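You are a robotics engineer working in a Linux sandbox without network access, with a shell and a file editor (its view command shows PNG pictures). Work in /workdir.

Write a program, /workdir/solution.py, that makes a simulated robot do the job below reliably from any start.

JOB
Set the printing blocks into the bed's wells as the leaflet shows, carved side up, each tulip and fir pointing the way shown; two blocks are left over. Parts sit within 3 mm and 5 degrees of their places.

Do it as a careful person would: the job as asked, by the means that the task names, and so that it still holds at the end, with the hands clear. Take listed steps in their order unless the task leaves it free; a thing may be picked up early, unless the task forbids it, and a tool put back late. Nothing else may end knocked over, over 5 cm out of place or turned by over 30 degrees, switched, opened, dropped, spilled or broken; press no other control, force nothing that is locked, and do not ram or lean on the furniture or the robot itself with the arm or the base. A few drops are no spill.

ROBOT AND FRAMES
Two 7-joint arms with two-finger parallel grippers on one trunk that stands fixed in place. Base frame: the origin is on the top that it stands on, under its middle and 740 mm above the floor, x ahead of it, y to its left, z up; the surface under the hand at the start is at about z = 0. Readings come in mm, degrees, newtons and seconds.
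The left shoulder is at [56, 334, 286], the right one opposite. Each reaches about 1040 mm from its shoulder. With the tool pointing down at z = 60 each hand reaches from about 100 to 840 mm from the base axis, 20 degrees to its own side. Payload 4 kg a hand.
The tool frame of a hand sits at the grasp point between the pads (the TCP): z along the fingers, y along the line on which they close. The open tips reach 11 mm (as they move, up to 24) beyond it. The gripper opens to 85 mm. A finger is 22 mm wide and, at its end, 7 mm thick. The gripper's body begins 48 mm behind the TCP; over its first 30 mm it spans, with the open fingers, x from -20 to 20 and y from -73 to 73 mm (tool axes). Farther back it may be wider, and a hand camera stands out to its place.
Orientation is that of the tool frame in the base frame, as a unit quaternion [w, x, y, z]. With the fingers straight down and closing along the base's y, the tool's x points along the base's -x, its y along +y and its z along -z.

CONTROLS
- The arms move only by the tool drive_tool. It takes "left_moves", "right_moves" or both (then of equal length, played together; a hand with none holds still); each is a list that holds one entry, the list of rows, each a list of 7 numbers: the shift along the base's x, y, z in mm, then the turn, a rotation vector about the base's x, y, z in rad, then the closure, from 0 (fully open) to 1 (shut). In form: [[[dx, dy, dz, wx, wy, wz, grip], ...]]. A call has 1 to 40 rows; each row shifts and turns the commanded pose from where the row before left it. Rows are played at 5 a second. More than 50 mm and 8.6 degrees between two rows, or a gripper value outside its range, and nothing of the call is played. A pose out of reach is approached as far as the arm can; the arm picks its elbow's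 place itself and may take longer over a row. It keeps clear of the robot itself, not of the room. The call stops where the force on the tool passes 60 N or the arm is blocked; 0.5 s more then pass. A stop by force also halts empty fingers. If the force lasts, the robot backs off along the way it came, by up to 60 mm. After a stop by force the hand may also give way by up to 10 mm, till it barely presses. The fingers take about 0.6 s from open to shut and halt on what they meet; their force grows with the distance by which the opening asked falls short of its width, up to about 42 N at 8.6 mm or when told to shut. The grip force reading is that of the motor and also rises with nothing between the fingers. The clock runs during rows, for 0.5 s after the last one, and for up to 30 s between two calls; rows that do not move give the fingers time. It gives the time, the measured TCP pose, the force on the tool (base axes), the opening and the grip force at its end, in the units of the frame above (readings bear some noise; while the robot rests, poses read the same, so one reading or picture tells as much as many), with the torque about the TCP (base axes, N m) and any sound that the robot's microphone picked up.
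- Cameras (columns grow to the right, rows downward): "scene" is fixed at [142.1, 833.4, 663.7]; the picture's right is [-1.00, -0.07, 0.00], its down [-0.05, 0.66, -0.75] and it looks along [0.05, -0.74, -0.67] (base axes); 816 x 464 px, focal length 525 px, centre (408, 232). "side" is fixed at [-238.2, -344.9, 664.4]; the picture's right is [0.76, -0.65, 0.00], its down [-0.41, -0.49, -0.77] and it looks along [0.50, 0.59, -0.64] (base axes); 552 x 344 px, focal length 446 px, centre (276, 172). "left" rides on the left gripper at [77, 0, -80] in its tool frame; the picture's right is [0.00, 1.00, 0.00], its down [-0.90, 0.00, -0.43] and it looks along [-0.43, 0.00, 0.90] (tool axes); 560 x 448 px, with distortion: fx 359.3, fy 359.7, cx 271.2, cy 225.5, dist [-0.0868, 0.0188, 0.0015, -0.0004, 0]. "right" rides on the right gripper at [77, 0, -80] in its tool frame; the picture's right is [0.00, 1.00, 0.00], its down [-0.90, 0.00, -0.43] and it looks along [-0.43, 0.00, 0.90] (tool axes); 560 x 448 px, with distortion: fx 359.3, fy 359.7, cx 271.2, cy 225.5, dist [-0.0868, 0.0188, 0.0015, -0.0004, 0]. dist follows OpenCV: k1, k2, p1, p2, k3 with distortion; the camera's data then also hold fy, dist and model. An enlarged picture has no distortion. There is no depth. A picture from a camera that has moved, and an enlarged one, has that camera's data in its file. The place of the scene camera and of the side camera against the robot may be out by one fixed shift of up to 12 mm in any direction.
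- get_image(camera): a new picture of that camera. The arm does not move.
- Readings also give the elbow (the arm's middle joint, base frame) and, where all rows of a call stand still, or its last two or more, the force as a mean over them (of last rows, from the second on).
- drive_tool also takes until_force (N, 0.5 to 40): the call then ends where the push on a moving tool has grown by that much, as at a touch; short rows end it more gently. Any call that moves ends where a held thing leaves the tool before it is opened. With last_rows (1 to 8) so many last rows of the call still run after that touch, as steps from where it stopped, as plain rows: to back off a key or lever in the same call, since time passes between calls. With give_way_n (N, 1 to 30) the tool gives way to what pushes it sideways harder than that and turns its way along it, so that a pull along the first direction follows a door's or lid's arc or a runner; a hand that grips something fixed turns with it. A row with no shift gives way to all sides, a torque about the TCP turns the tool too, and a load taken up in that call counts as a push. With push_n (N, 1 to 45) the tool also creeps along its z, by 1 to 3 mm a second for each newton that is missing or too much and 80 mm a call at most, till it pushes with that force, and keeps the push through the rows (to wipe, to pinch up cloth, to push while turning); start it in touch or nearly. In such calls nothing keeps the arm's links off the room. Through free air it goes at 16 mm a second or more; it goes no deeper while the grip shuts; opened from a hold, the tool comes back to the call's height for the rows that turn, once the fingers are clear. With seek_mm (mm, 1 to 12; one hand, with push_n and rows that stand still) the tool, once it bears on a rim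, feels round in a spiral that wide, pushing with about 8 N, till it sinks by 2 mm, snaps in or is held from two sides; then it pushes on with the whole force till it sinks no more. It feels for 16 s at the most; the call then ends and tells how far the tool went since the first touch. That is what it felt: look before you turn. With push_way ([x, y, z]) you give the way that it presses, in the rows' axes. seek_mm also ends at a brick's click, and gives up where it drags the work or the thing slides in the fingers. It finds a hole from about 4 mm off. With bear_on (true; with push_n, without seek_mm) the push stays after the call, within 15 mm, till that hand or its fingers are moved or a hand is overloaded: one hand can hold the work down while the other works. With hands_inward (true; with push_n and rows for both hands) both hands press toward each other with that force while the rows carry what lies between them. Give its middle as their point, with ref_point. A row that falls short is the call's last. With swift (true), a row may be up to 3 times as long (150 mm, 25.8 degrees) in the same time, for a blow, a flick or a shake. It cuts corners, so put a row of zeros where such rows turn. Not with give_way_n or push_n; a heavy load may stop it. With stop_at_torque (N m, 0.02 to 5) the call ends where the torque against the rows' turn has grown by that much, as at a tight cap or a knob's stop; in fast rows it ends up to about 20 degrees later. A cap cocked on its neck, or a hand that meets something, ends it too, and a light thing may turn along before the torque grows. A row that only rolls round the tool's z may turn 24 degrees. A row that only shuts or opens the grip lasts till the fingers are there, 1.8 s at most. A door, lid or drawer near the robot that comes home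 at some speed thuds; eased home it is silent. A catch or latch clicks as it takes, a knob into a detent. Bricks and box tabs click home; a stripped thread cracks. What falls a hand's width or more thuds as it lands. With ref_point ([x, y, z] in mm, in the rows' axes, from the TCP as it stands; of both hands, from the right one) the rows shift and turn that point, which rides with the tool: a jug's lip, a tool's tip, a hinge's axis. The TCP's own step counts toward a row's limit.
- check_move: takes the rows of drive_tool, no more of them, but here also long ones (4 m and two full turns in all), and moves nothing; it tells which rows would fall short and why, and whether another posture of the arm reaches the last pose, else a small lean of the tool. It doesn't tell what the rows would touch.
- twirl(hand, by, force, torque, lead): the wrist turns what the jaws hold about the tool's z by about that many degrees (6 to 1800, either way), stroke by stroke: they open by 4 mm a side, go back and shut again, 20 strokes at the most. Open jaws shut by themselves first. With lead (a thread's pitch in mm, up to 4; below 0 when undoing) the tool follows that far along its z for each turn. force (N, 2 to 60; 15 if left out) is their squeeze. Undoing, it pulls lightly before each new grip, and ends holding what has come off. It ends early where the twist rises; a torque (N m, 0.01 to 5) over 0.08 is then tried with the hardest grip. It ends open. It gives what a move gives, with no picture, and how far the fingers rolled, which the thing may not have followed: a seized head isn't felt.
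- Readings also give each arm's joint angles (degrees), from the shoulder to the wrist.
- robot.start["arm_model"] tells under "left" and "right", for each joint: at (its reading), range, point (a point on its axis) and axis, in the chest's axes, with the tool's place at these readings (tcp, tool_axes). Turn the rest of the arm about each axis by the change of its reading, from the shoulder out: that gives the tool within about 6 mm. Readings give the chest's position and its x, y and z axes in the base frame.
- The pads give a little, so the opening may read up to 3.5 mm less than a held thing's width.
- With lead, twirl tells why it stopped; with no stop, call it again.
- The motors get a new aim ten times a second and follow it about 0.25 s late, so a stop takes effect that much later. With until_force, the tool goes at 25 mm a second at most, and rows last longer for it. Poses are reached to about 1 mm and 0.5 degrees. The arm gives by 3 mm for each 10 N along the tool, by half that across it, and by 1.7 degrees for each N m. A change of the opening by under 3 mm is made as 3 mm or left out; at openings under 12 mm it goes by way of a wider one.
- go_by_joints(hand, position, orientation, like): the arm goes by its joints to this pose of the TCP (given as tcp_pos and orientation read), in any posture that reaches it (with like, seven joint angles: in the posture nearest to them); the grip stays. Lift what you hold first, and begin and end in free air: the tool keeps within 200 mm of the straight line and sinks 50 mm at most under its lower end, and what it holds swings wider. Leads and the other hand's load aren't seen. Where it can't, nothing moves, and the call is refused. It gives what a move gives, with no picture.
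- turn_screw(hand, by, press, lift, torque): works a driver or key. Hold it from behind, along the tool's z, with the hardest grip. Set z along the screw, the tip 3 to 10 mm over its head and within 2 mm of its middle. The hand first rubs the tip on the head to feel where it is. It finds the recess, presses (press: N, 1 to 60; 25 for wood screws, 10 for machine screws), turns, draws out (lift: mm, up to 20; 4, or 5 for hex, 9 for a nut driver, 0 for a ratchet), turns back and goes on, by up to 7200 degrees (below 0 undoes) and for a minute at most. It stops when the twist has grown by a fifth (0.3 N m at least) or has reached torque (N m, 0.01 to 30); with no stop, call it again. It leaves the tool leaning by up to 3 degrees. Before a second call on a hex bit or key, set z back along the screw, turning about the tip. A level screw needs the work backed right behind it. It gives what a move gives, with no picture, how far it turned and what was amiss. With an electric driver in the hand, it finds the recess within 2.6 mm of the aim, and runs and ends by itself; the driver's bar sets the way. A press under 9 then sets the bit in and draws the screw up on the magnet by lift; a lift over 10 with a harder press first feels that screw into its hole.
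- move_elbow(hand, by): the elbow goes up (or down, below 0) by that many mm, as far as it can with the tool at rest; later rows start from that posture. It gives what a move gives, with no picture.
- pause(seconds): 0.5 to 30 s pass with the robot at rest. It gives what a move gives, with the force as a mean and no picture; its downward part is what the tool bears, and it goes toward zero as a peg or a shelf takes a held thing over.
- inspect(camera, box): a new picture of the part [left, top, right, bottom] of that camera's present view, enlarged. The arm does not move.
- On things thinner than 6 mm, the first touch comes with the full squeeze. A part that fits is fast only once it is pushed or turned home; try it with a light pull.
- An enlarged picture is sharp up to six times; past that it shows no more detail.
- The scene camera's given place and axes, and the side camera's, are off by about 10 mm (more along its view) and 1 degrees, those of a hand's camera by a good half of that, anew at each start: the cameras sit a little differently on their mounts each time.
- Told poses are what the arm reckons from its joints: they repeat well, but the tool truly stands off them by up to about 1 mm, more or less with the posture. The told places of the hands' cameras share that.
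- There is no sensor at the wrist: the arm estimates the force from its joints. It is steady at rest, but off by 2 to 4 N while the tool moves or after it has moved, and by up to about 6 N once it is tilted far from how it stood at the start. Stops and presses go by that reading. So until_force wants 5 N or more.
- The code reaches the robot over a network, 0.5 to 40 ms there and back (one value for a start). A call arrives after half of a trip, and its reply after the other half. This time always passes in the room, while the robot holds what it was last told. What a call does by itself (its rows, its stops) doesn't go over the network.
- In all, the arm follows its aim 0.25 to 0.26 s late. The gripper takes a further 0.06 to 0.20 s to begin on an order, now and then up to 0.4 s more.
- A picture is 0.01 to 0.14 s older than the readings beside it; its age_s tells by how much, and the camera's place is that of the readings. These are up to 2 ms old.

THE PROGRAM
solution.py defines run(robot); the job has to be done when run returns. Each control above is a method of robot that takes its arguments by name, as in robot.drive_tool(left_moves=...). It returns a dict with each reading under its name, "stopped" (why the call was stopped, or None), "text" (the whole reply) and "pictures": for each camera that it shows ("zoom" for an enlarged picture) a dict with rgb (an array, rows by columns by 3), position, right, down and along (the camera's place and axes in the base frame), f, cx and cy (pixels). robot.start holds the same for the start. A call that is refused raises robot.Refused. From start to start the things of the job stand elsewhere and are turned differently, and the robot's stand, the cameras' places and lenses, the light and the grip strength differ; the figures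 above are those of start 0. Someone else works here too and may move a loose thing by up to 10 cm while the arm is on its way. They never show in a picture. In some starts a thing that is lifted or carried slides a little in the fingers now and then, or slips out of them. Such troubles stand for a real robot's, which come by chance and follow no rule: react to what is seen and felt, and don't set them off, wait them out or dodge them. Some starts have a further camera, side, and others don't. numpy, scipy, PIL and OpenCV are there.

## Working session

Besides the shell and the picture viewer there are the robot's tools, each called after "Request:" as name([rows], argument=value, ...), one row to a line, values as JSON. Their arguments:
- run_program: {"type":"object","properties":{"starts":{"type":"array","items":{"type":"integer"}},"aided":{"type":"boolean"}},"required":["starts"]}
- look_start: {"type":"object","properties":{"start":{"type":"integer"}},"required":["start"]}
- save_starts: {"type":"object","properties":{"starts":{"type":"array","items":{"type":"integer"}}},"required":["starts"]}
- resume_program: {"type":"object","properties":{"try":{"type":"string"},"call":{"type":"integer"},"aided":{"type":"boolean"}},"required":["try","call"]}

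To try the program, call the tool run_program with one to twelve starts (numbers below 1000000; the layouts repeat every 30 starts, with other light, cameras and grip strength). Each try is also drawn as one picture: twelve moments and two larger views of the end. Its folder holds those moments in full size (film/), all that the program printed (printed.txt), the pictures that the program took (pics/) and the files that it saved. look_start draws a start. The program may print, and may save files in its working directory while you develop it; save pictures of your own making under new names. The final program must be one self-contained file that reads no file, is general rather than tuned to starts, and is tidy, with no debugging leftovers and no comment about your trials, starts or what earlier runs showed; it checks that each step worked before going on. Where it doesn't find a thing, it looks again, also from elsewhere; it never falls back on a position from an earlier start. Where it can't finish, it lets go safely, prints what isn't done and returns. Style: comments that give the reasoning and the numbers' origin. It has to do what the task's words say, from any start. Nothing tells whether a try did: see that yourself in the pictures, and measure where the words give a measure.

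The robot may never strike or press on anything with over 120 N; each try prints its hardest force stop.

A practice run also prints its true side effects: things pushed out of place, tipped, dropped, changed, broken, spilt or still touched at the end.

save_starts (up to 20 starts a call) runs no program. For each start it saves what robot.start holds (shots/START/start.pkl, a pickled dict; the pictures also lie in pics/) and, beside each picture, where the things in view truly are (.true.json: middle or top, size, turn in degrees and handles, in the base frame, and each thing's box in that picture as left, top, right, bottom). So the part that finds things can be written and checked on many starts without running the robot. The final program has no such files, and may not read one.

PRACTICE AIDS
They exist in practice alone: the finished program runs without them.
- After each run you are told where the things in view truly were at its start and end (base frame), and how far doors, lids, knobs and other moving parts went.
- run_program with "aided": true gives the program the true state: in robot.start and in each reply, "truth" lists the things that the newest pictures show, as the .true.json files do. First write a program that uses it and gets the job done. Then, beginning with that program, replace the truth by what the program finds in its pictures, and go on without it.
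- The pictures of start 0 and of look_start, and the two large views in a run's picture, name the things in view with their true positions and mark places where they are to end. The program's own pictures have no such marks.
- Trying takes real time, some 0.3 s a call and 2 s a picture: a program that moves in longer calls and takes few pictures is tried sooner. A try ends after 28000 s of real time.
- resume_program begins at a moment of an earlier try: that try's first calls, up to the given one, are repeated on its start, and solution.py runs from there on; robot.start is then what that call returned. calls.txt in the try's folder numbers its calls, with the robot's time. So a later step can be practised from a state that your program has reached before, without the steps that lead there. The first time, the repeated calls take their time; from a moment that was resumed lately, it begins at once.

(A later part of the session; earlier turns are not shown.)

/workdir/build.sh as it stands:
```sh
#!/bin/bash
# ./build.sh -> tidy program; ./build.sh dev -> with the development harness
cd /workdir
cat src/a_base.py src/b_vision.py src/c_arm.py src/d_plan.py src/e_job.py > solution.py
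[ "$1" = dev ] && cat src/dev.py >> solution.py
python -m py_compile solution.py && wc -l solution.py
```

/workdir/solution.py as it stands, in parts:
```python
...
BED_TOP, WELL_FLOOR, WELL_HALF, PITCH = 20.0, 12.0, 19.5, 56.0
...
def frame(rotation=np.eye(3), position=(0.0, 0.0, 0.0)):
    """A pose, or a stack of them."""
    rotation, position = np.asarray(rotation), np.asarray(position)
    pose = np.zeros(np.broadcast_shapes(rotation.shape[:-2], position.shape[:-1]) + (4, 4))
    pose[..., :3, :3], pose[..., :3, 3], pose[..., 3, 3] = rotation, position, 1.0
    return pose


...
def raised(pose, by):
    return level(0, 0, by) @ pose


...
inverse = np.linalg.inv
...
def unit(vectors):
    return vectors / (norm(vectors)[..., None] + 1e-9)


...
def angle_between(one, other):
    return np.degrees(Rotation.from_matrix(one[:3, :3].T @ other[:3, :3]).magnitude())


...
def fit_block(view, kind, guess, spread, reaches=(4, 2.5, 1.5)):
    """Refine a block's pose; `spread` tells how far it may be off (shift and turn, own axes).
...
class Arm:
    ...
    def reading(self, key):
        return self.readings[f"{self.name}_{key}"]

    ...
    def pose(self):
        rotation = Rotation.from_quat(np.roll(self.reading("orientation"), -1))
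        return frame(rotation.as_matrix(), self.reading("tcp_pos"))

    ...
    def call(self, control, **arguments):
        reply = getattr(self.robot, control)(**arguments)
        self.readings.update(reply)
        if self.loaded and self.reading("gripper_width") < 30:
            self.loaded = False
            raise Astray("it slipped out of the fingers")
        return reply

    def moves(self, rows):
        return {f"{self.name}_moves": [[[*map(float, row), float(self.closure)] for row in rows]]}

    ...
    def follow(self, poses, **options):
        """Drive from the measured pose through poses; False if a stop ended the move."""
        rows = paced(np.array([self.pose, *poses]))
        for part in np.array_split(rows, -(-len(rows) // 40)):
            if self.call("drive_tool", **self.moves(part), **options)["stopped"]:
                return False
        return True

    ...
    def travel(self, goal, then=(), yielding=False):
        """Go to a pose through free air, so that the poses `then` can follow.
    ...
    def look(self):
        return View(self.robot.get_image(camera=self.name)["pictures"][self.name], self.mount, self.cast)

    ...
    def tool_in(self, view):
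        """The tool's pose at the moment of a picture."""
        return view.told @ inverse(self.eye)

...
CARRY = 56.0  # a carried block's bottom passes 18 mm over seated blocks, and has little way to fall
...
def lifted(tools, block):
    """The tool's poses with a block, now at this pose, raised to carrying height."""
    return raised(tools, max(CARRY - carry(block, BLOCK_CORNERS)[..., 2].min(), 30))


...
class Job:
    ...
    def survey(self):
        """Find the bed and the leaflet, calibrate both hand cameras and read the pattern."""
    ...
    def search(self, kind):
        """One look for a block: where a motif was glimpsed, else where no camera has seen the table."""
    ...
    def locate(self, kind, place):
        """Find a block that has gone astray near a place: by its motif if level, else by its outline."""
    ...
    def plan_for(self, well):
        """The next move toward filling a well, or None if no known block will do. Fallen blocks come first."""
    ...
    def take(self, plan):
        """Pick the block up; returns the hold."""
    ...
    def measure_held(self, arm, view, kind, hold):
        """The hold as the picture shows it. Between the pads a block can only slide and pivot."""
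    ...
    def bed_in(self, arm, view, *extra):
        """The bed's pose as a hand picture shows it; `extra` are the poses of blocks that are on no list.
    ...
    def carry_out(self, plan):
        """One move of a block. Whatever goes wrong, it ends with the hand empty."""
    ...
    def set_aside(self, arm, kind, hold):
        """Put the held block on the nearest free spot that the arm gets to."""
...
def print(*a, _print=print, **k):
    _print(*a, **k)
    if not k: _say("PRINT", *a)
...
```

```bash
cd /workdir; cat > src/exp.py <<'E'


# ======== insertion experiment ========
def _rock(r, tw=1.5, n=11, turns=1):
    return np.diff([np.zeros(6), *([r * np.cos(a), r * np.sin(a), 0, 0, 0, np.radians(tw) * np.sin(2.5 * a)]
                                   for a in np.linspace(0, 2 * np.pi * turns, n)), np.zeros(6)], axis=0)
def _work(job):
    job.survey()
    res = open("exp.txt", "w")
    def fetch():
        while True:
            plan = job.plan_for(0)
            if plan is None: job.search("tulip"); continue
            if plan.well is None: job.carry_out(plan); continue
            try:
                hold = job.take(plan)
                plan.arm.travel(lifted(plan.target @ hold, plan.target), then=[plan.target @ hold])
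                return plan, hold
            except Astray:
                job.locate("tulip", plan.arm.pose[:3, 3] * [1, 1, 0])
    plan = None
    for off in ((1.6, 0), (-1.6, 0), (0, 1.6), (-2.4, 0), (2.4, 0), (1.4, -1.4)):
        for strategy in "ABCD":
            try:
                if plan is None: plan, hold = fetch()
                arm = plan.arm
                view = arm.look(); before = hold; hold = job.measure_held(arm, view, "tulip", hold)
                goal = job.bed_in(arm, view, arm.pose @ inverse(hold)) @ inverse(arm.bed) @ plan.target @ hold
                ax = unit(goal[:3, 1] * [1, 1, 0]); fw = np.cross(ax, [0, 0, 1]); fw *= np.sign(fw @ goal[:3, 0])
                true = goal; goal = frame(position=off[0] * fw + off[1] * ax) @ goal
                z = lambda: round((arm.pose @ inverse(hold))[2, 3] - WELL_FLOOR, 1)
                arm.follow([raised(goal, 30), raised(goal, 13)], until_force=20); t0 = _J["clock"]; zs = []
                push = lambda rows, n, **k: (arm.call("drive_tool", **arm.moves(rows), push_n=n, push_way=[0, 0, -1], **k), zs.append(z()))
                if strategy == "A":
                    arm.follow([raised(goal, 10), raised(goal, -3)], until_force=20); zs.append(z())
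                    if z() > 1.5: push(_rock(1.5), 12)
                else:
                    arm.follow([raised(goal, 10), raised(goal, 4)], until_force=20); zs.append(z())
                    F = (np.array(arm.reading("ft_force")) @ np.array([fw, ax, [0, 0, 1]]).T).round(), (np.array(arm.reading("moment")) @ np.array([fw, ax, [0, 0, 1]]).T * 100).round()
                    zs.append(F)
                    if z() > 5.2:
                        if strategy == "B": push(_rock(2.2, n=13), 5)
                        if strategy == "C": push(np.zeros((3, 6)), 8, seek_mm=3)
                        if strategy == "D":
                            for a in np.radians([0, 180, 90, 270, 45, 225, 135, 315]):
                                g = frame(position=1.5 * (np.cos(a) * fw + np.sin(a) * ax)) @ goal
                                arm.follow([raised(goal, 9.5), raised(g, 9.5), raised(g, 4)], until_force=20); zs.append(z())
                                if z() <= 5.2: break
                    if 1.0 < z() <= 5.2: arm.follow([raised(arm.pose, -2.5 - z())], until_force=20); zs.append(z())
                t1 = _J["clock"]; at = (arm.pose[:3, 3] - true[:3, 3]) @ np.array([fw, ax]).T
                arm.follow([raised(arm.pose, 15), raised(true, CARRY - WELL_FLOOR)])
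                v = arm.look(); tool = arm.tool_in(v); across = abs(np.round(hold[:3, 1]))
                s, p = fit_block(v, "tulip", tool @ inverse(hold), [*(6 - 5.5 * across), *(0.3 + 8 * across)], (14, 9, 6, 4, 2.5, 1.5))
                piv = angle_between(p, tool @ inverse(hold))
                print(off, strategy, *zs, "time %.1f" % (t1 - t0), "at", at, "pivot %.1f dz %.1f" % (piv, p[2, 3] - (tool @ inverse(hold))[2, 3]), file=res, flush=True)
                if piv > 2.5 or abs(p[2, 3] - (tool @ inverse(hold))[2, 3]) > 2.5:
                    job.set_aside(arm, "tulip", plan.hold); plan = None
            except (Astray, Trouble) as e:
                print(off, strategy, "LOST", e, file=res, flush=True)
                if plan.arm.loaded: job.set_aside(plan.arm, "tulip", plan.hold)
                else: plan.arm.follow([raised(plan.arm.pose, 40)]); job.locate("tulip", plan.arm.pose[:3, 3] * [1, 1, 0])
                plan = None
    if plan: job.set_aside(plan.arm, "tulip", plan.hold)
Job.work = _work
E
./build.sh dev; cat src/exp.py >> solution.py; python -m py_compile solution.py
```

```text
2073 solution.py
```

Request:
run_program(starts=[125,199], aided=true)

```text
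start 125: the program ran to its end; ended at 491 s after 391 calls; force stops 0; side effects: none; picture: runs/025_start125/film.png
truly, at the start (base frame, mm): tulip block middle [295.0, -262.0, 13.0], turned -106.0 degrees; rosette block middle [390.0, -130.0, 13.0], turned -6.0 degrees; tulip block middle [390.0, 225.0, 13.0], turned -71.0 degrees; fir block middle [136.0, -173.0, 13.0], turned -84.0 degrees; fir block middle [421.0, -207.0, 13.0], turned 77.0 degrees; rosette block middle [312.0, -130.0, 13.0], turned -8.0 degrees; rosette block middle [153.0, 246.0, 13.0], turned 48.0 degrees; tulip block middle [359.0, -211.0, 13.0], turned 91.0 degrees; tulip block middle [171.0, 402.0, 13.0], turned -82.0 degrees; fir block middle [204.0, -163.0, 13.0], turned 4.0 degrees; rosette block middle [367.0, 352.0, 13.0], turned 45.0 degrees; fir block middle [147.0, 172.0, 13.0], turned 111.0 degrees; leaflet middle [575.0, 118.0, 133.0], turned -89.0 degrees; lozenge block middle [297.0, 230.0, 13.0], turned 95.0 degrees; sample ledger middle [660.0, -508.0, 30.0], turned -94.0 degrees; lozenge block middle [297.0, 302.0, 13.0], turned 91.0 degrees
truly, at the end (base frame, mm): tulip block middle [295.0, -262.0, 13.0], turned -106.0 degrees; rosette block middle [390.0, -130.0, 13.0], turned -6.0 degrees; tulip block middle [389.0, 240.0, 13.0], turned -90.0 degrees; fir block middle [136.0, -173.0, 13.0], turned -84.0 degrees; fir block middle [421.0, -207.0, 13.0], turned 77.0 degrees; rosette block middle [312.0, -130.0, 13.0], turned -8.0 degrees; rosette block middle [153.0, 246.0, 13.0], turned 48.0 degrees; tulip block middle [359.0, -211.0, 13.0], turned 91.0 degrees; tulip block middle [171.0, 402.0, 13.0], turned -82.0 degrees; fir block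 middle [204.0, -163.0, 13.0], turned 4.0 degrees; rosette block middle [367.0, 352.0, 13.0], turned 45.0 degrees; fir block middle [147.0, 172.0, 13.0], turned 111.0 degrees; lozenge block middle [297.0, 230.0, 13.0], turned 95.0 degrees; lozenge block middle [297.0, 302.0, 13.0], turned 91.0 degrees; leaflet middle [575.0, 118.0, 133.0], turned -89.0 degrees
Trying another way, as the right arm found no way.
Looking for the tulip block, as it is not seen carved side up.
Looking for the tulip block, as it was not seen in its place.
Not done: wells [1, 2, 3, 4, 5, 6, 7, 8, 9, 10, 11, 12] (counted down the columns from the left).
sim 491 s, real 917 s, calls 391, pics 91

start 199: the program ran to its end; ended at 336 s after 267 calls; force stops 0; side effects: none; picture: runs/025_start199/film.png
truly, at the start (base frame, mm): tulip block middle [558.0, -621.0, 13.0], turned 119.0 degrees; rosette block middle [631.0, -279.0, 13.0], turned 34.0 degrees; tulip block middle [380.0, -18.0, 13.0], turned 37.0 degrees; fir block middle [556.0, -519.0, 13.0], turned 157.0 degrees; fir block middle [702.0, -373.0, 13.0], turned 123.0 degrees; rosette block middle [509.0, -388.0, 13.0], turned 30.0 degrees; rosette block middle [201.0, -381.0, 13.0], turned 65.0 degrees; tulip block middle [473.0, -480.0, 13.0], turned -81.0 degrees; tulip block middle [91.0, -49.0, 13.0], turned -129.0 degrees; fir block middle [324.0, -421.0, 13.0], turned 9.0 degrees; rosette block middle [190.0, 7.0, 13.0], turned -14.0 degrees; fir block middle [72.0, -223.0, 13.0], turned 104.0 degrees; lozenge block middle [259.0, -122.0, 13.0], turned 140.0 degrees; leaflet middle [634.0, -66.0, 133.0], turned -46.0 degrees; lozenge block middle [209.0, -71.0, 13.0], turned 136.0 degrees
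truly, at the end (base frame, mm): tulip block middle [558.0, -621.0, 13.0], turned 119.0 degrees; rosette block middle [631.0, -279.0, 13.0], turned 34.0 degrees; tulip block middle [380.0, -18.0, 13.0], turned 37.0 degrees; fir block middle [556.0, -519.0, 13.0], turned 157.0 degrees; fir block middle [702.0, -373.0, 13.0], turned 123.0 degrees; rosette block middle [509.0, -388.0, 13.0], turned 30.0 degrees; rosette block middle [201.0, -381.0, 13.0], turned 65.0 degrees; tulip block middle [301.0, -30.0, 13.0], turned -45.0 degrees; tulip block middle [91.0, -49.0, 13.0], turned -129.0 degrees; fir block middle [324.0, -421.0, 13.0], turned 9.0 degrees; rosette block middle [190.0, 7.0, 13.0], turned -14.0 degrees; fir block middle [72.0, -223.0, 13.0], turned 104.0 degrees; lozenge block middle [209.0, -71.0, 13.0], turned 136.0 degrees; lozenge block middle [259.0, -122.0, 13.0], turned 140.0 degrees; linen cop middle [304.0, 403.0, 75.0], turned 85.0 degrees; leaflet middle [634.0, -66.0, 133.0], turned -46.0 degrees
Not done: wells [1, 2, 3, 4, 5, 6, 7, 8, 9, 10, 11, 12] (counted down the columns from the left).
sim 336 s, real 649 s, calls 267, pics 68
```

```bash
cd /workdir; for d in $(ls -d runs/* | tail -2); do echo $d; cat $d/exp.txt | sed 's/array//g; s/np.float64//g'; done
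```

```text
runs/025_start125
(1.6, 0) A 0.2 time 1.2 at [0.7 0.2] pivot 0.6 dz 1.0
(1.6, 0) B 4.4 (([-1.,  1.,  1.]), ([  2.,  -2., -11.])) 0.8 time 2.3 at [0.6 0.1] pivot 0.7 dz 0.6
(1.6, 0) C 3.9 (([-1.,  1., -1.]), ([-1., -3., -8.])) 0.5 time 2.3 at [ 0.6 -0. ] pivot 0.6 dz 0.6
(1.6, 0) D 4.2 (([-1.,  1., -1.]), ([ 42.,  -2., -10.])) 0.8 time 2.3 at [ 0.5 -0.5] pivot 0.9 dz 0.6
(-1.6, 0) A 4.0 1.4 time 4.2 at [-1.2  0.4] pivot 10.8 dz 4.8
(-1.6, 0) B 7.2 (([ 2., -0.,  3.]), ([-9., -2., -6.])) 0.4 time 4.5 at [-0.5  0.1] pivot 0.5 dz 1.1
(-1.6, 0) C 7.4 (([ 3., -0.,  5.]), ([ 12.,   0., -20.])) 0.6 time 4.8 at [-0.6 -0.3] pivot 0.3 dz 0.7
(-1.6, 0) D 8.4 (([ 2., -2.,  6.]), ([2., 3., 8.])) 7.5 7.4 0.1 time 4.6 at [-1.   0.3] pivot 9.9 dz 5.9
(0, 1.6) A 0.8 time 1.3 at [-0.4  0.9] pivot 1.3 dz 1.3
(0, 1.6) B 4.5 (([-0., -3.,  1.]), ([-31.,   3.,  -1.])) 0.7 time 2.3 at [0.1 0.9] pivot 1.6 dz 1.5
(0, 1.6) C 4.5 (([ 1., -2.,  0.]), ([-15.,   4.,   4.])) 0.8 time 2.3 at [0.2 0.8] pivot 1.4 dz 1.1
(0, 1.6) D 4.6 (([-1., -1., -1.]), ([ 3., 21., 14.])) 0.8 time 2.3 at [-0.2  0.6] pivot 1.2 dz 1.2
(-2.4, 0) A 2.1 1.7 time 4.2 at [-1.6 -0.3] pivot 9.5 dz 4.9
(-2.4, 0) B 8.4 (([1., 1., 8.]), ([-15.,  -3.,  -1.])) 8.3 time 4.5 at [-4.4 -1.1] pivot 1.1 dz 1.3
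(-2.4, 0) C 8.5 (([-0., -1.,  7.]), ([-12.,   0.,  15.])) 0.5 time 7.5 at [ 0.1 -0.1] pivot 0.6 dz 1.5
(-2.4, 0) D 8.3 (([1., 1., 8.]), ([-24.,  -0.,  -2.])) 5.7 4.3 0.8 time 4.6 at [-2.2 -0.1] pivot 9.5 dz 6.3
(-2.4, 0) D LOST it slipped out of the fingers
(2.4, 0) A 2.9 1.9 time 4.2 at [1.2 0.1] pivot 13.8 dz 2.6
(2.4, 0) B 8.8 (([-2.,  0., 11.]), ([50., -2., 19.])) 8.8 time 4.5 at [3.9 0.7] pivot 0.8 dz 0.9
(2.4, 0) C 9.1 (([-1.,  1.,  8.]), ([33.,  9.,  4.])) 0.8 time 5.3 at [ 0.  -0.6] pivot 1.8 dz 0.7
(2.4, 0) D 9.0 (([ 0., -1., 11.]), ([30., -4., 10.])) 8.2 5.6 0.7 time 4.6 at [1.9 0.2] pivot 2.1 dz 0.3
(1.4, -1.4) A LOST the held block is not as expected
(1.4, -1.4) B 8.8 (([ 1., -0., 12.]), ([ 61., -10.,  13.])) 1.1 0.9 time 5.6 at [ 0.9 -0.1] pivot 1.1 dz 0.9
(1.4, -1.4) C 4.6 (([-2.,  1.,  2.]), ([43.,  3.,  8.])) 1.5 time 2.3 at [ 0.8 -0.5] pivot 0.6 dz 0.4
(1.4, -1.4) D 8.7 (([-1.,  0., 10.]), ([  9., -24.,  20.])) 8.3 1.6 1.3 time 4.6 at [ 1.1 -0.5] pivot 1.1 dz 0.4
runs/025_start199
(1.6, 0) A 6.6 6.3 time 4.5 at [ 1.8 -0.6] pivot 3.9 dz 2.1
(1.6, 0) B 7.8 (([ 0., -0.,  4.]), ([-19.,  -1.,  13.])) 0.7 time 4.5 at [0.3 0.2] pivot 0.8 dz 1.9
(1.6, 0) C 6.5 (([-0.,  1.,  4.]), ([18., -5., 17.])) 0.5 time 8.8 at [ 0.1 -0.2] pivot 0.4 dz 1.5
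(1.6, 0) D 4.6 (([-1., -2.,  1.]), ([-13., -21.,  12.])) 0.7 time 2.3 at [ 1.5 -0.1] pivot 0.3 dz 1.1
(-1.6, 0) A 7.9 7.2 time 4.4 at [-0.9 -0.4] pivot 3.7 dz 0.8
(-1.6, 0) B 5.3 (([ 2.,  0., -0.]), ([-5., 12., 11.])) 0.2 time 4.5 at [-0.1 -0.4] pivot 0.2 dz 1.0
(-1.6, 0) C 8.7 (([1., 2., 7.]), ([  9., -18.,  26.])) 1.5 1.3 time 5.7 at [0.2 0.6] pivot 0.3 dz 0.5
(-1.6, 0) D 8.7 (([2., 1., 7.]), ([ -6., -32.,  28.])) 8.2 8.0 4.6 1.5 time 5.7 at [ 0.2 -0.4] pivot 13.1 dz 4.9
(0, 1.6) A -0.1 time 1.3 at [0.1 0.2] pivot 0.1 dz 1.0
(0, 1.6) B 5.2 (([ 4., -2., -0.]), ([ 13., -30.,   1.])) 0.4 time 2.3 at [0.  0.1] pivot 0.1 dz 0.8
(0, 1.6) C 8.3 (([1., 1., 7.]), ([-22., -28.,  23.])) 1.2 1.1 time 7.7 at [-0.1  0.4] pivot 0.0 dz 0.8
(0, 1.6) D 8.4 (([1., 2., 9.]), ([-14., -37.,  20.])) 1.8 0.7 time 3.4 at [1.  0.1] pivot 0.1 dz 0.9
(-2.4, 0) A 8.1 7.9 time 4.4 at [-1.5 -0.7] pivot 1.8 dz 0.5
(-2.4, 0) B 8.5 (([0., 2., 9.]), ([  5., -25.,  20.])) 8.6 time 4.6 at [-1.5 -0.9] pivot 1.9 dz 0.4
(-2.4, 0) C 8.9 (([1., 1., 7.]), ([-15.,   1.,   2.])) 1.8 1.6 time 8.2 at [0.8 0.1] pivot 1.6 dz -0.4
(-2.4, 0) D 9.0 (([-0.,  3., 11.]), ([-13.,  -4.,  16.])) 8.7 8.5 4.2 1.1 time 5.7 at [-0.1 -0.5] pivot 13.6 dz 4.9
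(2.4, 0) A 2.0 1.9 time 4.3 at [ 1.9 -0.4] pivot 0.4 dz -0.3
(2.4, 0) B 5.5 (([-2.,  1.,  1.]), ([ 21., -14.,   5.])) 1.6 1.6 time 5.6 at [ 1.8 -0.8] pivot 0.1 dz 0.1
(2.4, 0) C 5.6 (([-2.,  0.,  1.]), ([21., -0., 20.])) 1.5 1.3 time 19.6 at [ 1.4 -0. ] pivot 0.2 dz -0.3
(2.4, 0) D 8.5 (([-1.,  2.,  8.]), ([10.,  3.,  0.])) 8.3 3.3 1.2 time 4.6 at [1.6 0.1] pivot 0.2 dz 0.5
(1.4, -1.4) A 8.7 8.7 time 4.4 at [ 1.8 -3.2] pivot 0.8 dz 1.1
(1.4, -1.4) B 5.0 (([2., 2., 0.]), ([  3., -21.,   6.])) 1.4 time 2.3 at [ 1.2 -0.5] pivot 0.7 dz 0.9
(1.4, -1.4) C 8.0 (([1., 3., 6.]), ([ -0., -18.,  15.])) 1.5 1.3 time 4.5 at [ 1.7 -0.5] pivot 0.1 dz 0.6
(1.4, -1.4) D 5.8 (([ 0.,  1., -0.]), ([-9.,  9., 15.])) 5.5 4.4 1.4 time 4.5 at [ 1.3 -0.7] pivot 0.0 dz 0.3
```

```bash
cd /workdir && ls && wc -l src/*.py && cat build.sh && cat src/e_job.py
```

```text
__pycache__
bed0.npy
beds.pkl
build.sh
cases.pkl
casts.pkl
col.py
core.py
f1.txt
f2.txt
f3.txt
fa.sh
fake.py
g1.txt
g2.txt
ins.pkl
ins.py
lay.py
lint.py
m.npy
m1.py
m2.py
m3.py
m4.py
m5.py
mount0.npy
nf.py
pics
pole.py
q0.pkl
q1.pkl
r33.pkl
r35.pkl
r37.pkl
r40.pkl
rect.py
rl.py
runs
sheet.py
shots
show.py
solution.py
solution_021.py
src
src_011
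src_012b
src_013
src_014
src_020
src_022
start0
t1.py
t10.py
t11.py
t12.py
t13.py
t14.py
t15.py
t15h.py
t16.py
t17.py
t18.py
t19.py
t2.py
t20.py
t21.py
t22.py
t23.py
t24.py
t26.py
t27.py
t28.py
t29.py
t3.py
t30.py
t31.py
t32.py
t33.py
t34.py
t35.py
t36.py
t37.py
t38.py
t39.py
t4.py
t40.py
t41.py
t5.py
t6.py
t7.py
t8.py
t9.py
v
xl.py
   173 src/a_base.py
   586 src/b_vision.py
   480 src/c_arm.py
   110 src/d_plan.py
   119 src/dev.py
   605 src/e_job.py
    64 src/exp.py
  2137 total
#!/bin/bash
# ./build.sh -> tidy program; ./build.sh dev -> with the development harness
cd /workdir
cat src/a_base.py src/b_vision.py src/c_arm.py src/d_plan.py src/e_job.py > solution.py
[ "$1" = dev ] && cat src/dev.py >> solution.py
python -m py_compile solution.py && wc -l solution.py
# ---- The job ----

# The table within the arms' reach, in cells.
CELL = 15.0
CELLS = lattice(np.arange(-300, 900, CELL), np.arange(-900, 901, CELL))
# Calibration views: the point of the bed looked at, and the spin and lean wished for. Spins part
# the camera's shift from the bed's; different points and leans part its turn from the bed's.
CALIBRATION = [((30, 65), -75, -5), ((-30, 65), 0, -25), ((-30, -65), 0, 0), ((30, -65), 75, -20)]
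# Rows that take a block once round a circle of 1.5 mm and twist it to and fro by 1.5 degrees.
ROCKING = np.diff([np.zeros(6), *([1.5 * np.cos(a), 1.5 * np.sin(a), 0, 0, 0, np.radians(1.5) * np.sin(2.5 * a)]
                                  for a in np.linspace(0, 2 * np.pi, 11)), np.zeros(6)], axis=0)


class Job:
    def __init__(self, robot):
        self.robot = robot
        self.room = Room()
        readings = dict(robot.start)
        self.arms = [Arm(robot, name, readings, self.room) for name in ("left", "right")]
        self.arms[0].other, self.arms[1].other = self.arms[::-1]
        self.active = self.arms[0]
        self.trunk = MAST + self.arms[0].column + self.arms[1].column
        self.pattern = []   # each well's (kind, yaw)
        self.filled = set()
        self.blocks = []    # loose blocks that have been measured
        self.hints = []     # (kind, point) of motifs that haven't
        self.looks = []     # (point, eye) of the looks taken in search of blocks
        self.failed = []    # (arm, tool pose) of grasps that came to nothing
        self.mishaps = []   # (kind, point) where a block went astray
        self.emptied = set()  # wells that had to give up their block to free a fallen one
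        self.bare = np.zeros(CELLS.shape[:2], bool)
        self.seen = np.zeros(CELLS.shape[:2], bool)

    # -- Looking round --

    def fixed_views(self):
        return [View(self.robot.get_image(camera=name)["pictures"][name])
                for name in ("scene", "side") if name in self.robot.start["pictures"]]

    def view_from(self, choices):
        """Take a picture from the cheapest of (cost, arm, pose) that can be reached."""
        for _, arm, pose in sorted(choices, key=lambda choice: choice[0])[:9:2]:
            with suppress(Trouble):
                arm.closure = 0.0
                arm.travel(pose)
                self.active = arm
                return arm.look()
        raise Trouble("no place to look from can be reached")

    def look_at(self, point, distance, lean=-25.0, heading=None):
        """A hand picture of a point, from another side than earlier looks at that place."""
        earlier = [eye for place, eye in self.looks if norm(place - point) < 50]
        choices = []
        for arm in self.arms:
            poses = arm.viewpoints(point, distance)
            if len(poses):
                cost = (self.detour(arm, poses) + 0.4 * abs(arm.states_of(poses)[:, 4] - lean)
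                        + sum(0.5 * np.maximum(200 - norm((poses @ arm.eye)[:, :3, 3] - eye), 0) for eye in earlier))
                if heading is not None:
                    cost += abs(wrap(yaw_of(poses) - heading))
                choices += [(value, arm, pose) for value, pose in zip(cost, poses)]
        try:
            return self.view_from(choices)
        finally:
            self.looks.append((point, (self.active.pose @ self.active.eye)[:3, 3]))

    def detour(self, arm, poses):
        """The rows to each pose, with some for the other arm to make way."""
        return arm.effort(arm.pose[None], poses) + 10 * (arm is not self.active)

    def survey(self):
        """Find the bed and the leaflet, calibrate both hand cameras and read the pattern."""
        views = [View(picture) for picture in self.robot.start["pictures"].values()]
        for attempt in range(3):
            self.room.bed = find_bed(views)
            self.room.leaflet = find_leaflet(views, self.room.bed).pose
            try:
                arms = sorted(self.arms, key=lambda arm: apart(arm.pose, self.room.bed))
                close_ups = [(arm, view) for arm in arms for view in self.calibrate(arm)]
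                break
            except Trouble:
                if attempt == 2:
                    raise
                views = self.fixed_views() + [arm.look() for arm in self.arms]
        self.read_leaflet([view for _, view in close_ups])
        for arm, view in close_ups:
            self.notice(arm, view)

    def calibrate(self, arm):
        """Fit the camera's mount, and the bed as this arm reckons it, to four views of the wells."""
        views = []
        way = 1 if arm.states_of(arm.pose[None])[0, 3] < 0 else -1
        for aim, spin, lean in CALIBRATION[::way]:
            poses = arm.viewpoints(carry(self.room.bed, (*aim, BED_TOP)), 270)
            if len(poses):
                cost = abs(arm.states_of(poses)[:, 3:5] - [spin, lean]) @ [1, 2]
                views.append(self.view_from([(value, arm, pose) for value, pose in zip(cost, poses)]))
        if len(views) < 3:
            raise Trouble(f"the {arm.name} hand can't get to see the bed")
        for wells in (find_wells(view, self.room.bed) for view in views):
            # The wells look alike after a half turn.
            guess = max((wells, wells @ level(0, 0, 0, 180)), key=lambda bed: brass_ahead(views, bed))
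            for view in views:
                view.pose = view.told
            arm.bed, arm.mount, count = fit_bed(views, guess, (6, 6, 0.01, 2, 5, 5, 5, 1, 1, 1), (12, 8, 5, 3, 2))
            # A view shows up to 336 rim points; a fit that is off by a rim's width gets under 130.
            if count > 170 * len(views):
                self.room.bed = arm.bed
                return views
        arm.mount = np.eye(4)
        raise Trouble("the bed was not found")

    def read_leaflet(self, views):
        for lean, distance in ((5, 260), (-5, 330), (12, 220), (0, 400)):
            self.room.leaflet = find_leaflet(views, self.room.bed).pose
            panel = carry(sheet_of(self.room.leaflet), (*PANEL, 0))
            with suppress(Trouble, self.robot.Refused):
                views = views + [self.look_at(panel, distance, lean, yaw_of(self.room.leaflet) + 180)]
                self.room.leaflet = find_leaflet(views, self.room.bed).pose
                self.pattern = read_panel(self.active.zoom(views[-1], panel_grid(self.room.leaflet).reshape(-1, 3)),
                                          self.room.leaflet)
                if self.pattern:
                    self.room.margin = 15.0
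                    self.notice(self.active, views[-1])
                    return
        raise Trouble("the leaflet could not be read")

    # -- Keeping track of the blocks --

    def seat(self, well, bed=None):
        """The pose that a well's block is to have."""
        bed = self.room.bed if bed is None else bed
        return bed @ level(*WELLS[well], WELL_FLOOR, self.pattern[well][1])

    def seated(self):
        return [self.seat(well) for well in self.filled]

    def motifs_in(self, view):
        """(kind, pixel, point) of what may be a loose block's motif: not print, floor or seated."""
        for kind, pixel, area in motif_blobs(view):
            point = view.on_plane(pixel, MOTIF_TOP)
            if point is None:
                continue
            reach = point - view.eye
            if self.room.from_leaflet(point - np.linspace(0, 1, 60)[:, None] * reach).min() < 3:
                continue
            size = area * norm(reach) ** 3 / -reach[2] / view.focal.prod()  # motifs have 250 to 700 mm2
            raised_point = view.on_plane(pixel, WELL_FLOOR + MOTIF_TOP)
            if (100 < size < 1600 and view.sample(view.masks["wood"], PATCH + point).mean() > 0.08
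                    and not any(self.pattern[well][0] == kind and norm(self.seat(well)[:2, 3] - raised_point[:2]) < 22
                                for well in self.filled)):
                yield kind, pixel, point

    def identify(self, view, kind, pixel):
        """The share and pose of the best fit of a level block: on the table, in a well or on the bed."""
        if kind == "lozenge":
            # It is too pale for fitting its edges; but it stays on the table, and is only to be kept clear of.
            pose, score = match_block(view, kind, frame(position=view.on_plane(pixel, MOTIF_MIDDLE)))
            return score if score > 0.77 and not over_bed(self.room.bed, pose[:3, 3]) else 0.0, pose
        fits = [(0.0, None)]
        for base in (0.0, WELL_FLOOR, BED_TOP):
            middle = view.on_plane(pixel, base + MOTIF_MIDDLE)
            if over_bed(self.room.bed, middle, 10) == (base > 0):
                guess, score = match_block(view, kind, frame(position=middle))
                if score > 0.7:
                    fits.append(fit_block(view, kind, guess, (3, 3, 0.3, 0.2, 0.2, 5)))
        return max(fits, key=lambda fit: fit[0])

    def notice(self, arm, view, astray=None):
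        """Bring blocks, hints and the map of bare table up to date; returns the blocks measured.

        A block of the kind that is `astray` may be tilted, so it has to fit better to count as level.
        """
        def shown_as(name, points):
            plain = (view.pixels(points)[..., 1] < CLEAR_OF_FINGERS * view.size[1]) & (norm(points - view.eye) < 600)
            return plain & (view.sample(view.masks[name], points) > 0.9) & arm.in_sight(view.eye, points)

        self.bare |= shown_as("table", CELLS)
        self.seen |= self.bare | shown_as("brown", CELLS)
        core = lattice((-8, 0, 8), (-8, 0, 8)) + BODY_MIDDLE
        self.blocks = [block for block in self.blocks if not shown_as("table", carry(block.pose, core)).all()]
        measured = []
        for kind, pixel, point in self.motifs_in(view):
            share, pose = self.identify(view, kind, pixel) if norm(point - view.eye) < 560 else (0.0, None)
            fallen = any(norm(middle_of(block.pose) - point) < 40 and not is_level(block.pose) for block in self.blocks)
            # A level block gets over 0.8, one that is a little tilted less, print and half a motif under 0.5.
            if share < (0.85 if kind == astray or fallen else 0.65):
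                self.hints.append((kind, point))
                continue
            block = Block(kind, pose, norm(view.eye - pose[:3, 3]))
            same = [old for old in self.blocks if norm(middle_of(old.pose) - middle_of(pose)) < 22]
            if not any(old.kind == kind and old.seen_from < 0.7 * block.seen_from and apart(old.pose, pose) < 5
                       for old in same):
                self.blocks = [old for old in self.blocks if old not in same] + [block]
                measured.append(block)
        self.sift_hints()
        return measured

    def sift_hints(self):
        """Drop the hints that a measured block explains, or that three looks have not cleared up."""
        def is_open(kind, point):
            explained = any(block.kind == kind and norm(block.pose[:2, 3] - point[:2]) < 40 for block in self.blocks)
            return not explained and sum(norm(place - point) < 50 for place, _ in self.looks) < 3

        self.hints = [hint for hint in self.hints if hint[0] in dict(self.pattern) and is_open(*hint)]

    def open_cells(self, margin):
        """The cells that are this far from the bed, the leaflet, the robot and every known block."""
        free = ~over_bed(self.room.bed, CELLS, margin) & (self.room.from_leaflet(CELLS) > margin)
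        free &= from_rods(CELLS + [0, 0, 40], self.trunk) > margin
        for block in self.blocks:
            free &= norm(CELLS[..., :2] - block.pose[:2, 3]) > margin + 30
        return free & (carry(inverse(self.room.bed), CELLS)[..., 0] < WALL - 110)

    def search(self, kind):
        """One look for a block: where a motif was glimpsed, else where no camera has seen the table."""
        if not any(hint[0] == kind for hint in self.hints):
            self.hints += [(found, point) for view in self.fixed_views() for found, _, point in self.motifs_in(view)
                           if not over_bed(self.room.bed, point, 20) and min(
                               norm(point - arm.shoulder) for arm in self.arms) < 900]
            self.sift_hints()
        points = [point for found, point in self.hints if found == kind]
        if points:
            point = min(points, key=lambda p: norm(p - self.active.pose[:3, 3]))
            self.hints = [hint for hint in self.hints if norm(hint[1] - point) > 50]
        else:
            unknown = self.open_cells(10) & ~self.seen
            for place, _ in self.looks:
                unknown &= norm(CELLS - place) > 70
            unknown = cv2.erode(unknown.astype(np.float32), np.ones((2, 2), np.uint8))  # room for a block
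            # The blocks are strewn round the bed, most of them within 300 mm.
            promise = unknown * cv2.GaussianBlur(unknown, (0, 0), 4) * np.exp(-norm(CELLS - self.room.bed[:3, 3]) / 120)
            if promise.max() < 1e-3:
                raise Trouble(f"no {kind} block was found")
            point = CELLS[np.unravel_index(promise.argmax(), promise.shape)]
        again = any(norm(place - point) < 50 for place, _ in self.looks)
        with suppress(Trouble):
            view = self.look_at(point, 210 if again else 340)
            self.notice(self.active, view)

    def obstacles(self, block=None):
        return self.seated() + [other.pose for other in self.blocks if other is not block]

    def votes(self, views):
        """Maps of the wood that no known block, nor the leaflet, nor the bed's brass explains."""
        table = lattice(np.linspace(TABLE_BACK + 15, WALL, 30), np.linspace(15 - TABLE_SIDE, TABLE_SIDE - 15, 50))
        sheet = lattice(np.linspace(-8, SHEET_LENGTH, 20), np.linspace(-SHEET_HALF - 8, SHEET_HALF + 8, 20))
        brass = np.array(list(product((-BED_BACK - 2, BED_FRONT + 1), np.linspace(-BED_SIDE, BED_SIDE, 11), (0, 22))))
< truncated lines 359-435 >
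...s - end[:3, 3]))]

    def varied_grasps(self, block):
        """The best few grasps for setting a block down elsewhere, no two of them much alike."""
        grasps = [(cost + release(hold)[1], arm, hold, opening)
                  for cost, arm, hold, opening in self.grasps(block, ALL_HOLDS)]
        chosen = []
        for cost, arm, hold, opening in sorted(grasps, key=lambda grasp: grasp[0]):
            if len(chosen) == 10 or cost == np.inf:
                break
            if all(other[1] is not arm or angle_between(other[2], hold) > 10 for other in chosen):
                chosen.append((cost, arm, hold, opening))
        return chosen

    def relay_plans(self, block, well=None):
        """The ways to move a block to a free spot, from which one grasp takes it to the well if given."""
        firsts = self.varied_grasps(block)
        ends = [release(hold)[0] for _, _, hold, _ in firsts]
        seconds = []
        for arm in self.arms if well is not None else ():
            seat = self.seat(well, arm.bed)
            seconds += [(arm, hold, seat @ hold) for hold in WELL_HOLDS[strain(arm, seat @ WELL_HOLDS, seat) == 0]]
        for spot in self.free_spots(block.pose, self.room.bed)[:250] if firsts else ():
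            places = np.array([level(*spot, yaw) for yaw in range(0, 360, 30)])
            totals = np.array([cost + arm.effort((block.pose @ hold)[None], places @ end @ hold)
                               + strain(arm, places @ end @ hold, places)
                               for (cost, arm, hold, _), end in zip(firsts, ends)])
            if well is not None and np.isfinite(totals).any():
                totals += np.min([np.full(len(places), np.inf)] + [
                    arm.effort(places @ hold, tool[None]) + strain(arm, places @ hold, places)
                    + 0.3 * abs(arm.states_of(tool[None])[0, 4]) for arm, hold, tool in seconds], axis=0)
            first, index = np.unravel_index(totals.argmin(), totals.shape)
            if np.isfinite(totals[first, index]):
                _, arm, hold, opening = firsts[first]
                yield Plan(30 + totals[first, index], arm, block, hold, opening, places[index] @ ends[first], None)

    def best_plan(self, blocks, well):
        """The cheapest move of one of these blocks: to the well or toward it, else just out of the way."""
        fitting = [block for block in blocks if block.kind == self.pattern[well][0] and is_level(block.pose)
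                   and all(apart(other, self.seat(well)) > 48 for other in self.obstacles(block))]
        plans = [plan for block in fitting for plan in self.direct_plans(block, well)]
        if min((plan.cost for plan in plans), default=np.inf) > 70:
            for block in blocks:
                plans += islice(self.relay_plans(block, well if block in fitting else None), 12)
        return min(plans, key=lambda plan: plan.cost, default=None)

    def plan_for(self, well):
        """The next move toward filling a well, or None if no known block will do. Fallen blocks come first."""
        strays = [block for block in self.blocks if block.kind in dict(self.pattern)
                  and (over_bed(self.room.bed, middle_of(block.pose)) or not is_level(block.pose))]
        plan = self.best_plan(strays, well)
        if plan:
            return plan
        # The gaps between seated blocks are narrower than a finger, so one of them may have to come out.
        gap, nearest = min(((apart(self.seat(other), stray.pose), other) for stray in strays
                            for other in self.filled - self.emptied), default=(np.inf, None))
        if gap < 1.2 * PITCH:
            print(f"Emptying well {nearest + 1}, to get at a block that has fallen beside it.")
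            self.filled.remove(nearest)
            self.emptied.add(nearest)
            self.blocks.append(Block(self.pattern[nearest][0], self.seat(nearest), 400.0))
            return self.plan_for(well)
        if any(apart(other, self.seat(well)) <= 48 for other in self.obstacles()):
            raise Trouble("a block that can't be grasped lies over the well")
        return self.best_plan([block for block in self.blocks if block.kind == self.pattern[well][0]], well)

    # -- Handling --

    def confirm(self, arm, old):
        """The block as a last picture from over it shows it, since someone may have moved it."""
        view = arm.look()
        self.blocks.remove(old)
        if is_level(old.pose):
            for block in self.notice(arm, view):
                if block.kind == old.kind and apart(block.pose, old.pose) < 15:
                    if block.kind in FOURFOLD:
                        block.pose = turned_like(block.pose, old.pose)
                    return block
        elif agreement([view], self.votes([view]), old.pose) > 0.6:
            self.blocks.append(old)
            return old
        raise Astray("it was not seen in its place")

    def take(self, plan):
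        """Pick the block up; returns the hold."""
        arm = plan.arm
        self.active, arm.closure = arm, 1 - plan.opening / 85
        tool = plan.block.pose @ plan.hold
        arm.travel(backed(tool, HOVER), then=[tool, lifted(tool, plan.block.pose)])
        block = self.confirm(arm, plan.block)
        tool = block.pose @ plan.hold
        if (angle_between(block.pose, plan.block.pose) > 12
                or not fingers_fit(tool[None], plan.opening, self.room.bed, self.obstacles(block))[0]):
            raise Trouble("the block lies otherwise than planned for")
        self.blocks.remove(block)
        if not (arm.follow([backed(tool, 35), tool], until_force=12) and arm.grip()):
            self.let_go(arm, plan.opening)
            raise Astray("the fingers missed it")
        hold = pinched(inverse(block.pose) @ arm.pose)
        arm.follow([lifted(arm.pose, block.pose)])
        return hold

    def let_go(self, arm, opening=NARROW):
        arm.open_to(opening)
        arm.follow([backed(arm.pose, HOVER)])

    def put_down(self, arm, kind, target, hold):
        """Lower the block to the table by touch, let go, and see where it lies."""
        goal = target @ hold
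        arm.follow([raised(goal, 35)])
        arm.follow([raised(goal, -8)], until_force=8)
        self.let_go(arm, WIDE)
        if not any(block.kind == kind and apart(block.pose, target) < 50 for block in self.notice(arm, arm.look())):
            raise Astray("it is not seen carved side up")

    def measure_held(self, arm, view, kind, hold):
        """The hold as the picture shows it. Between the pads a block can only slide and pivot."""
        tool = arm.tool_in(view)
        across = abs(np.round(hold[:3, 1]))  # which of the block's axes the pads press along
        guess = tool @ inverse(hold)
        as_gripped = fit_block(view, kind, guess, [*(1 - 0.5 * across)[:2], 3, *(0.2 + 0.2 * across)], (6, 4, 2.5, 1.5))
        as_slid = fit_block(view, kind, guess, [*(6 - 5.5 * across), *(0.3 + 8 * across)], (14, 9, 6, 4, 2.5, 1.5))
        # The freer fit is the less exact one, so it has to be clearly better to count.
        share, pose = as_slid if as_slid[0] > as_gripped[0] + 0.04 else as_gripped
        if share < 0.6:
            raise Trouble("the held block is not as expected")
        return inverse(pose) @ tool

    def bed_in(self, arm, view, *extra):
        """The bed's pose as a hand picture shows it; `extra` are the poses of blocks that are on no list.

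        Near the end of its reach, a calibrated arm may still be out by 5 mm, or 13 pixels.
        """
        seated = [(self.pattern[well][0], self.seat(well, np.eye(4))) for well in self.filled]
        solids = [carry(pose, BLOCK_CORNERS) for pose in (*extra, *(block.pose for block in self.blocks))]
        finger = corners((-20, -1, -50), (20, 41, FINGER_TIP)) + [0, arm.reading("gripper_width") / 2, 0]
        solids += [carry(arm.pose, finger * [1, side, 1]) for side in (-1, 1)]
        bed, _, count = fit_bed([view], arm.bed, (2.5, 2.5, 1, 0.3), (13, 7, 3.5, 2), seated, solids)
        return bed if count > 20 else arm.bed

    def set_in(self, arm, well, target, hold):
        """Measure block and well in one picture, push the block home, let go and check it."""
        kind = self.pattern[well][0]
        view = arm.look()
        hold = self.measure_held(arm, view, kind, hold)
        goal = self.bed_in(arm, view, arm.pose @ inverse(hold)) @ inverse(arm.bed) @ target @ hold
        rim = BED_TOP - WELL_FLOOR

        def is_home():
            # Touch tells the depth to about a millimetre. If the hand stops short by more, the block
            # has either caught on the rim or slid down in the fingers, and a picture has to tell.
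            return (arm.pose @ inverse(hold))[2, 3] < WELL_FLOOR + 1.2 or self.seen_seated(arm, arm.look(), [well])

        def give_up(reason):
            arm.follow([raised(goal, CARRY - WELL_FLOOR)])
            raise Trouble(reason)

        if not arm.follow([raised(goal, 30), raised(goal, rim + 8)], until_force=20):
            give_up("something stands over the well")
        # Aiming 3 mm too deep gives a push of 10 N on the well's floor.
        arm.follow([raised(goal, rim + 2), raised(goal, -3)], until_force=20)
        # The chamfers are too rough to guide a block by themselves: rock it in, else feel round.
        remedies = [dict(arm.moves(ROCKING), push_n=12), dict(arm.moves(np.zeros((3, 6))), push_n=10, seek_mm=4)]
        while not is_home():
            if not remedies:
                give_up("the block did not go into its well")
            arm.call("drive_tool", **remedies.pop(0), push_way=[0, 0, -1])
        self.let_go(arm)
        view = arm.look()
        if not self.seen_seated(arm, view, [well]):
            raise Astray("it is not seen sitting in its well")
        self.filled.add(well)
        self.notice(arm, view)

    def seen_seated(self, arm, view, wells):
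        """Those of these wells in which a picture shows the right block, the right way round and fully down."""
        bed = self.bed_in(arm, view, *(self.seat(well, arm.bed) for well in wells if well not in self.filled))
        return {well for well in wells if sits_at(view, self.pattern[well][0], self.seat(well, bed))}

    def carry_out(self, plan):
        """One move of a block. Whatever goes wrong, it ends with the hand empty."""
        arm, kind, hold = plan.arm, plan.block.kind, plan.hold
        try:
            try:
                hold = self.take(plan)
                arm.travel(lifted(plan.target @ hold, plan.target), then=[plan.target @ hold])
                if plan.well is None:
                    self.put_down(arm, kind, plan.target, hold)
                else:
                    self.set_in(arm, plan.well, plan.target, hold)
                return
            except Trouble as trouble:
                print(f"Trying another way, as {trouble}.")
                if arm.loaded:
                    self.set_aside(arm, kind, hold)
        except Astray as reason:
            print(f"Looking for the {kind} block, as {reason}.")
            self.mishaps.append((kind, arm.pose[:3, 3] * [1, 1, 0]))
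            arm.follow([raised(arm.pose, 30)])
            self.locate(*self.mishaps[-1])
        self.failed.append((arm, plan.block.pose @ plan.hold))

    def set_aside(self, arm, kind, hold):
        """Put the held block on the nearest free spot that the arm gets to."""
        held = arm.pose @ inverse(hold)
        places = [level(*spot, yaw) for spot in self.free_spots(held, held)[:60] for yaw in range(0, 360, 45)]
        targets = np.reshape(places, (-1, 4, 4)) @ release(hold)[0]
        costs = arm.effort(arm.pose[None], targets @ hold) + 10 * strain(arm, targets @ hold, targets)
        for target in targets[np.argsort(costs)][np.sort(costs) < np.inf][:24:4]:
            with suppress(Trouble):
                arm.travel(lifted(target @ hold, target), then=[target @ hold])
                return self.put_down(arm, kind, target, hold)
        raise Trouble("there is no place to put the block down")

    def fill(self, well):
        moves = searches = 0
        while well not in self.filled:
            if moves >= 20 or searches >= 25:
                raise Trouble("it has not worked in many attempts")
            plan = self.plan_for(well)
            if plan:
                moves += 1
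                self.carry_out(plan)
            else:
                searches += 1
                self.search(self.pattern[well][0])

    def check_bed(self):
        """Look the bed over from above, and count as empty each well whose block also fails a nearer look."""
        doubtful = set(self.filled)
        for distance in (300, 230):
            if doubtful:
                self.looks = []
                view = self.look_at(np.mean([self.seat(well)[:3, 3] for well in doubtful], axis=0), distance)
                doubtful -= self.seen_seated(self.active, view, doubtful)
        self.filled -= doubtful
        self.mishaps += [(self.pattern[well][0], self.seat(well)[:3, 3]) for well in doubtful]

    def work(self):
        self.survey()
        for _ in range(3):
            waiting = set()
            while empty := set(range(len(WELLS))) - self.filled - waiting:
                well = min(empty)
                try:
                    self.fill(well)
                except Trouble as trouble:
                    print(f"The {self.pattern[well][0]} for well {well + 1} has to wait: {trouble}.")
                    waiting.add(well)
                    if any(arm.loaded for arm in self.arms):
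                        raise
            self.check_bed()
            if len(self.filled) == len(WELLS):
                return
            for kind, place in self.mishaps[::-1]:
                if self.count(kind) < sum(wanted == kind for wanted, _ in self.pattern):
                    self.locate(kind, place)
            self.looks, self.failed, self.emptied = [], [], set()

    def finish(self):
        """Let go of anything still held, by touch, and lift both hands well clear."""
        for arm in self.arms:
            with suppress(Astray, self.robot.Refused):
                if arm.loaded:
                    arm.follow([raised(arm.pose, 25 - arm.pose[2, 3])], until_force=8)
                    self.let_go(arm)
            with suppress(Astray, self.robot.Refused):
                if arm.pose[2, 3] < 150:
                    arm.follow([raised(arm.pose, 170 - arm.pose[2, 3])])


def run(robot):
    job = Job(robot)
    try:
        job.work()
    except (Trouble, robot.Refused) as trouble:
        print(f"Stopped: {trouble}.")
    job.finish()
    empty = [well + 1 for well in range(len(WELLS)) if well not in job.filled]
    print(f"Not done: wells {empty} (counted down the columns from the left)." if empty
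          else "All twelve blocks sit in their wells.")
```

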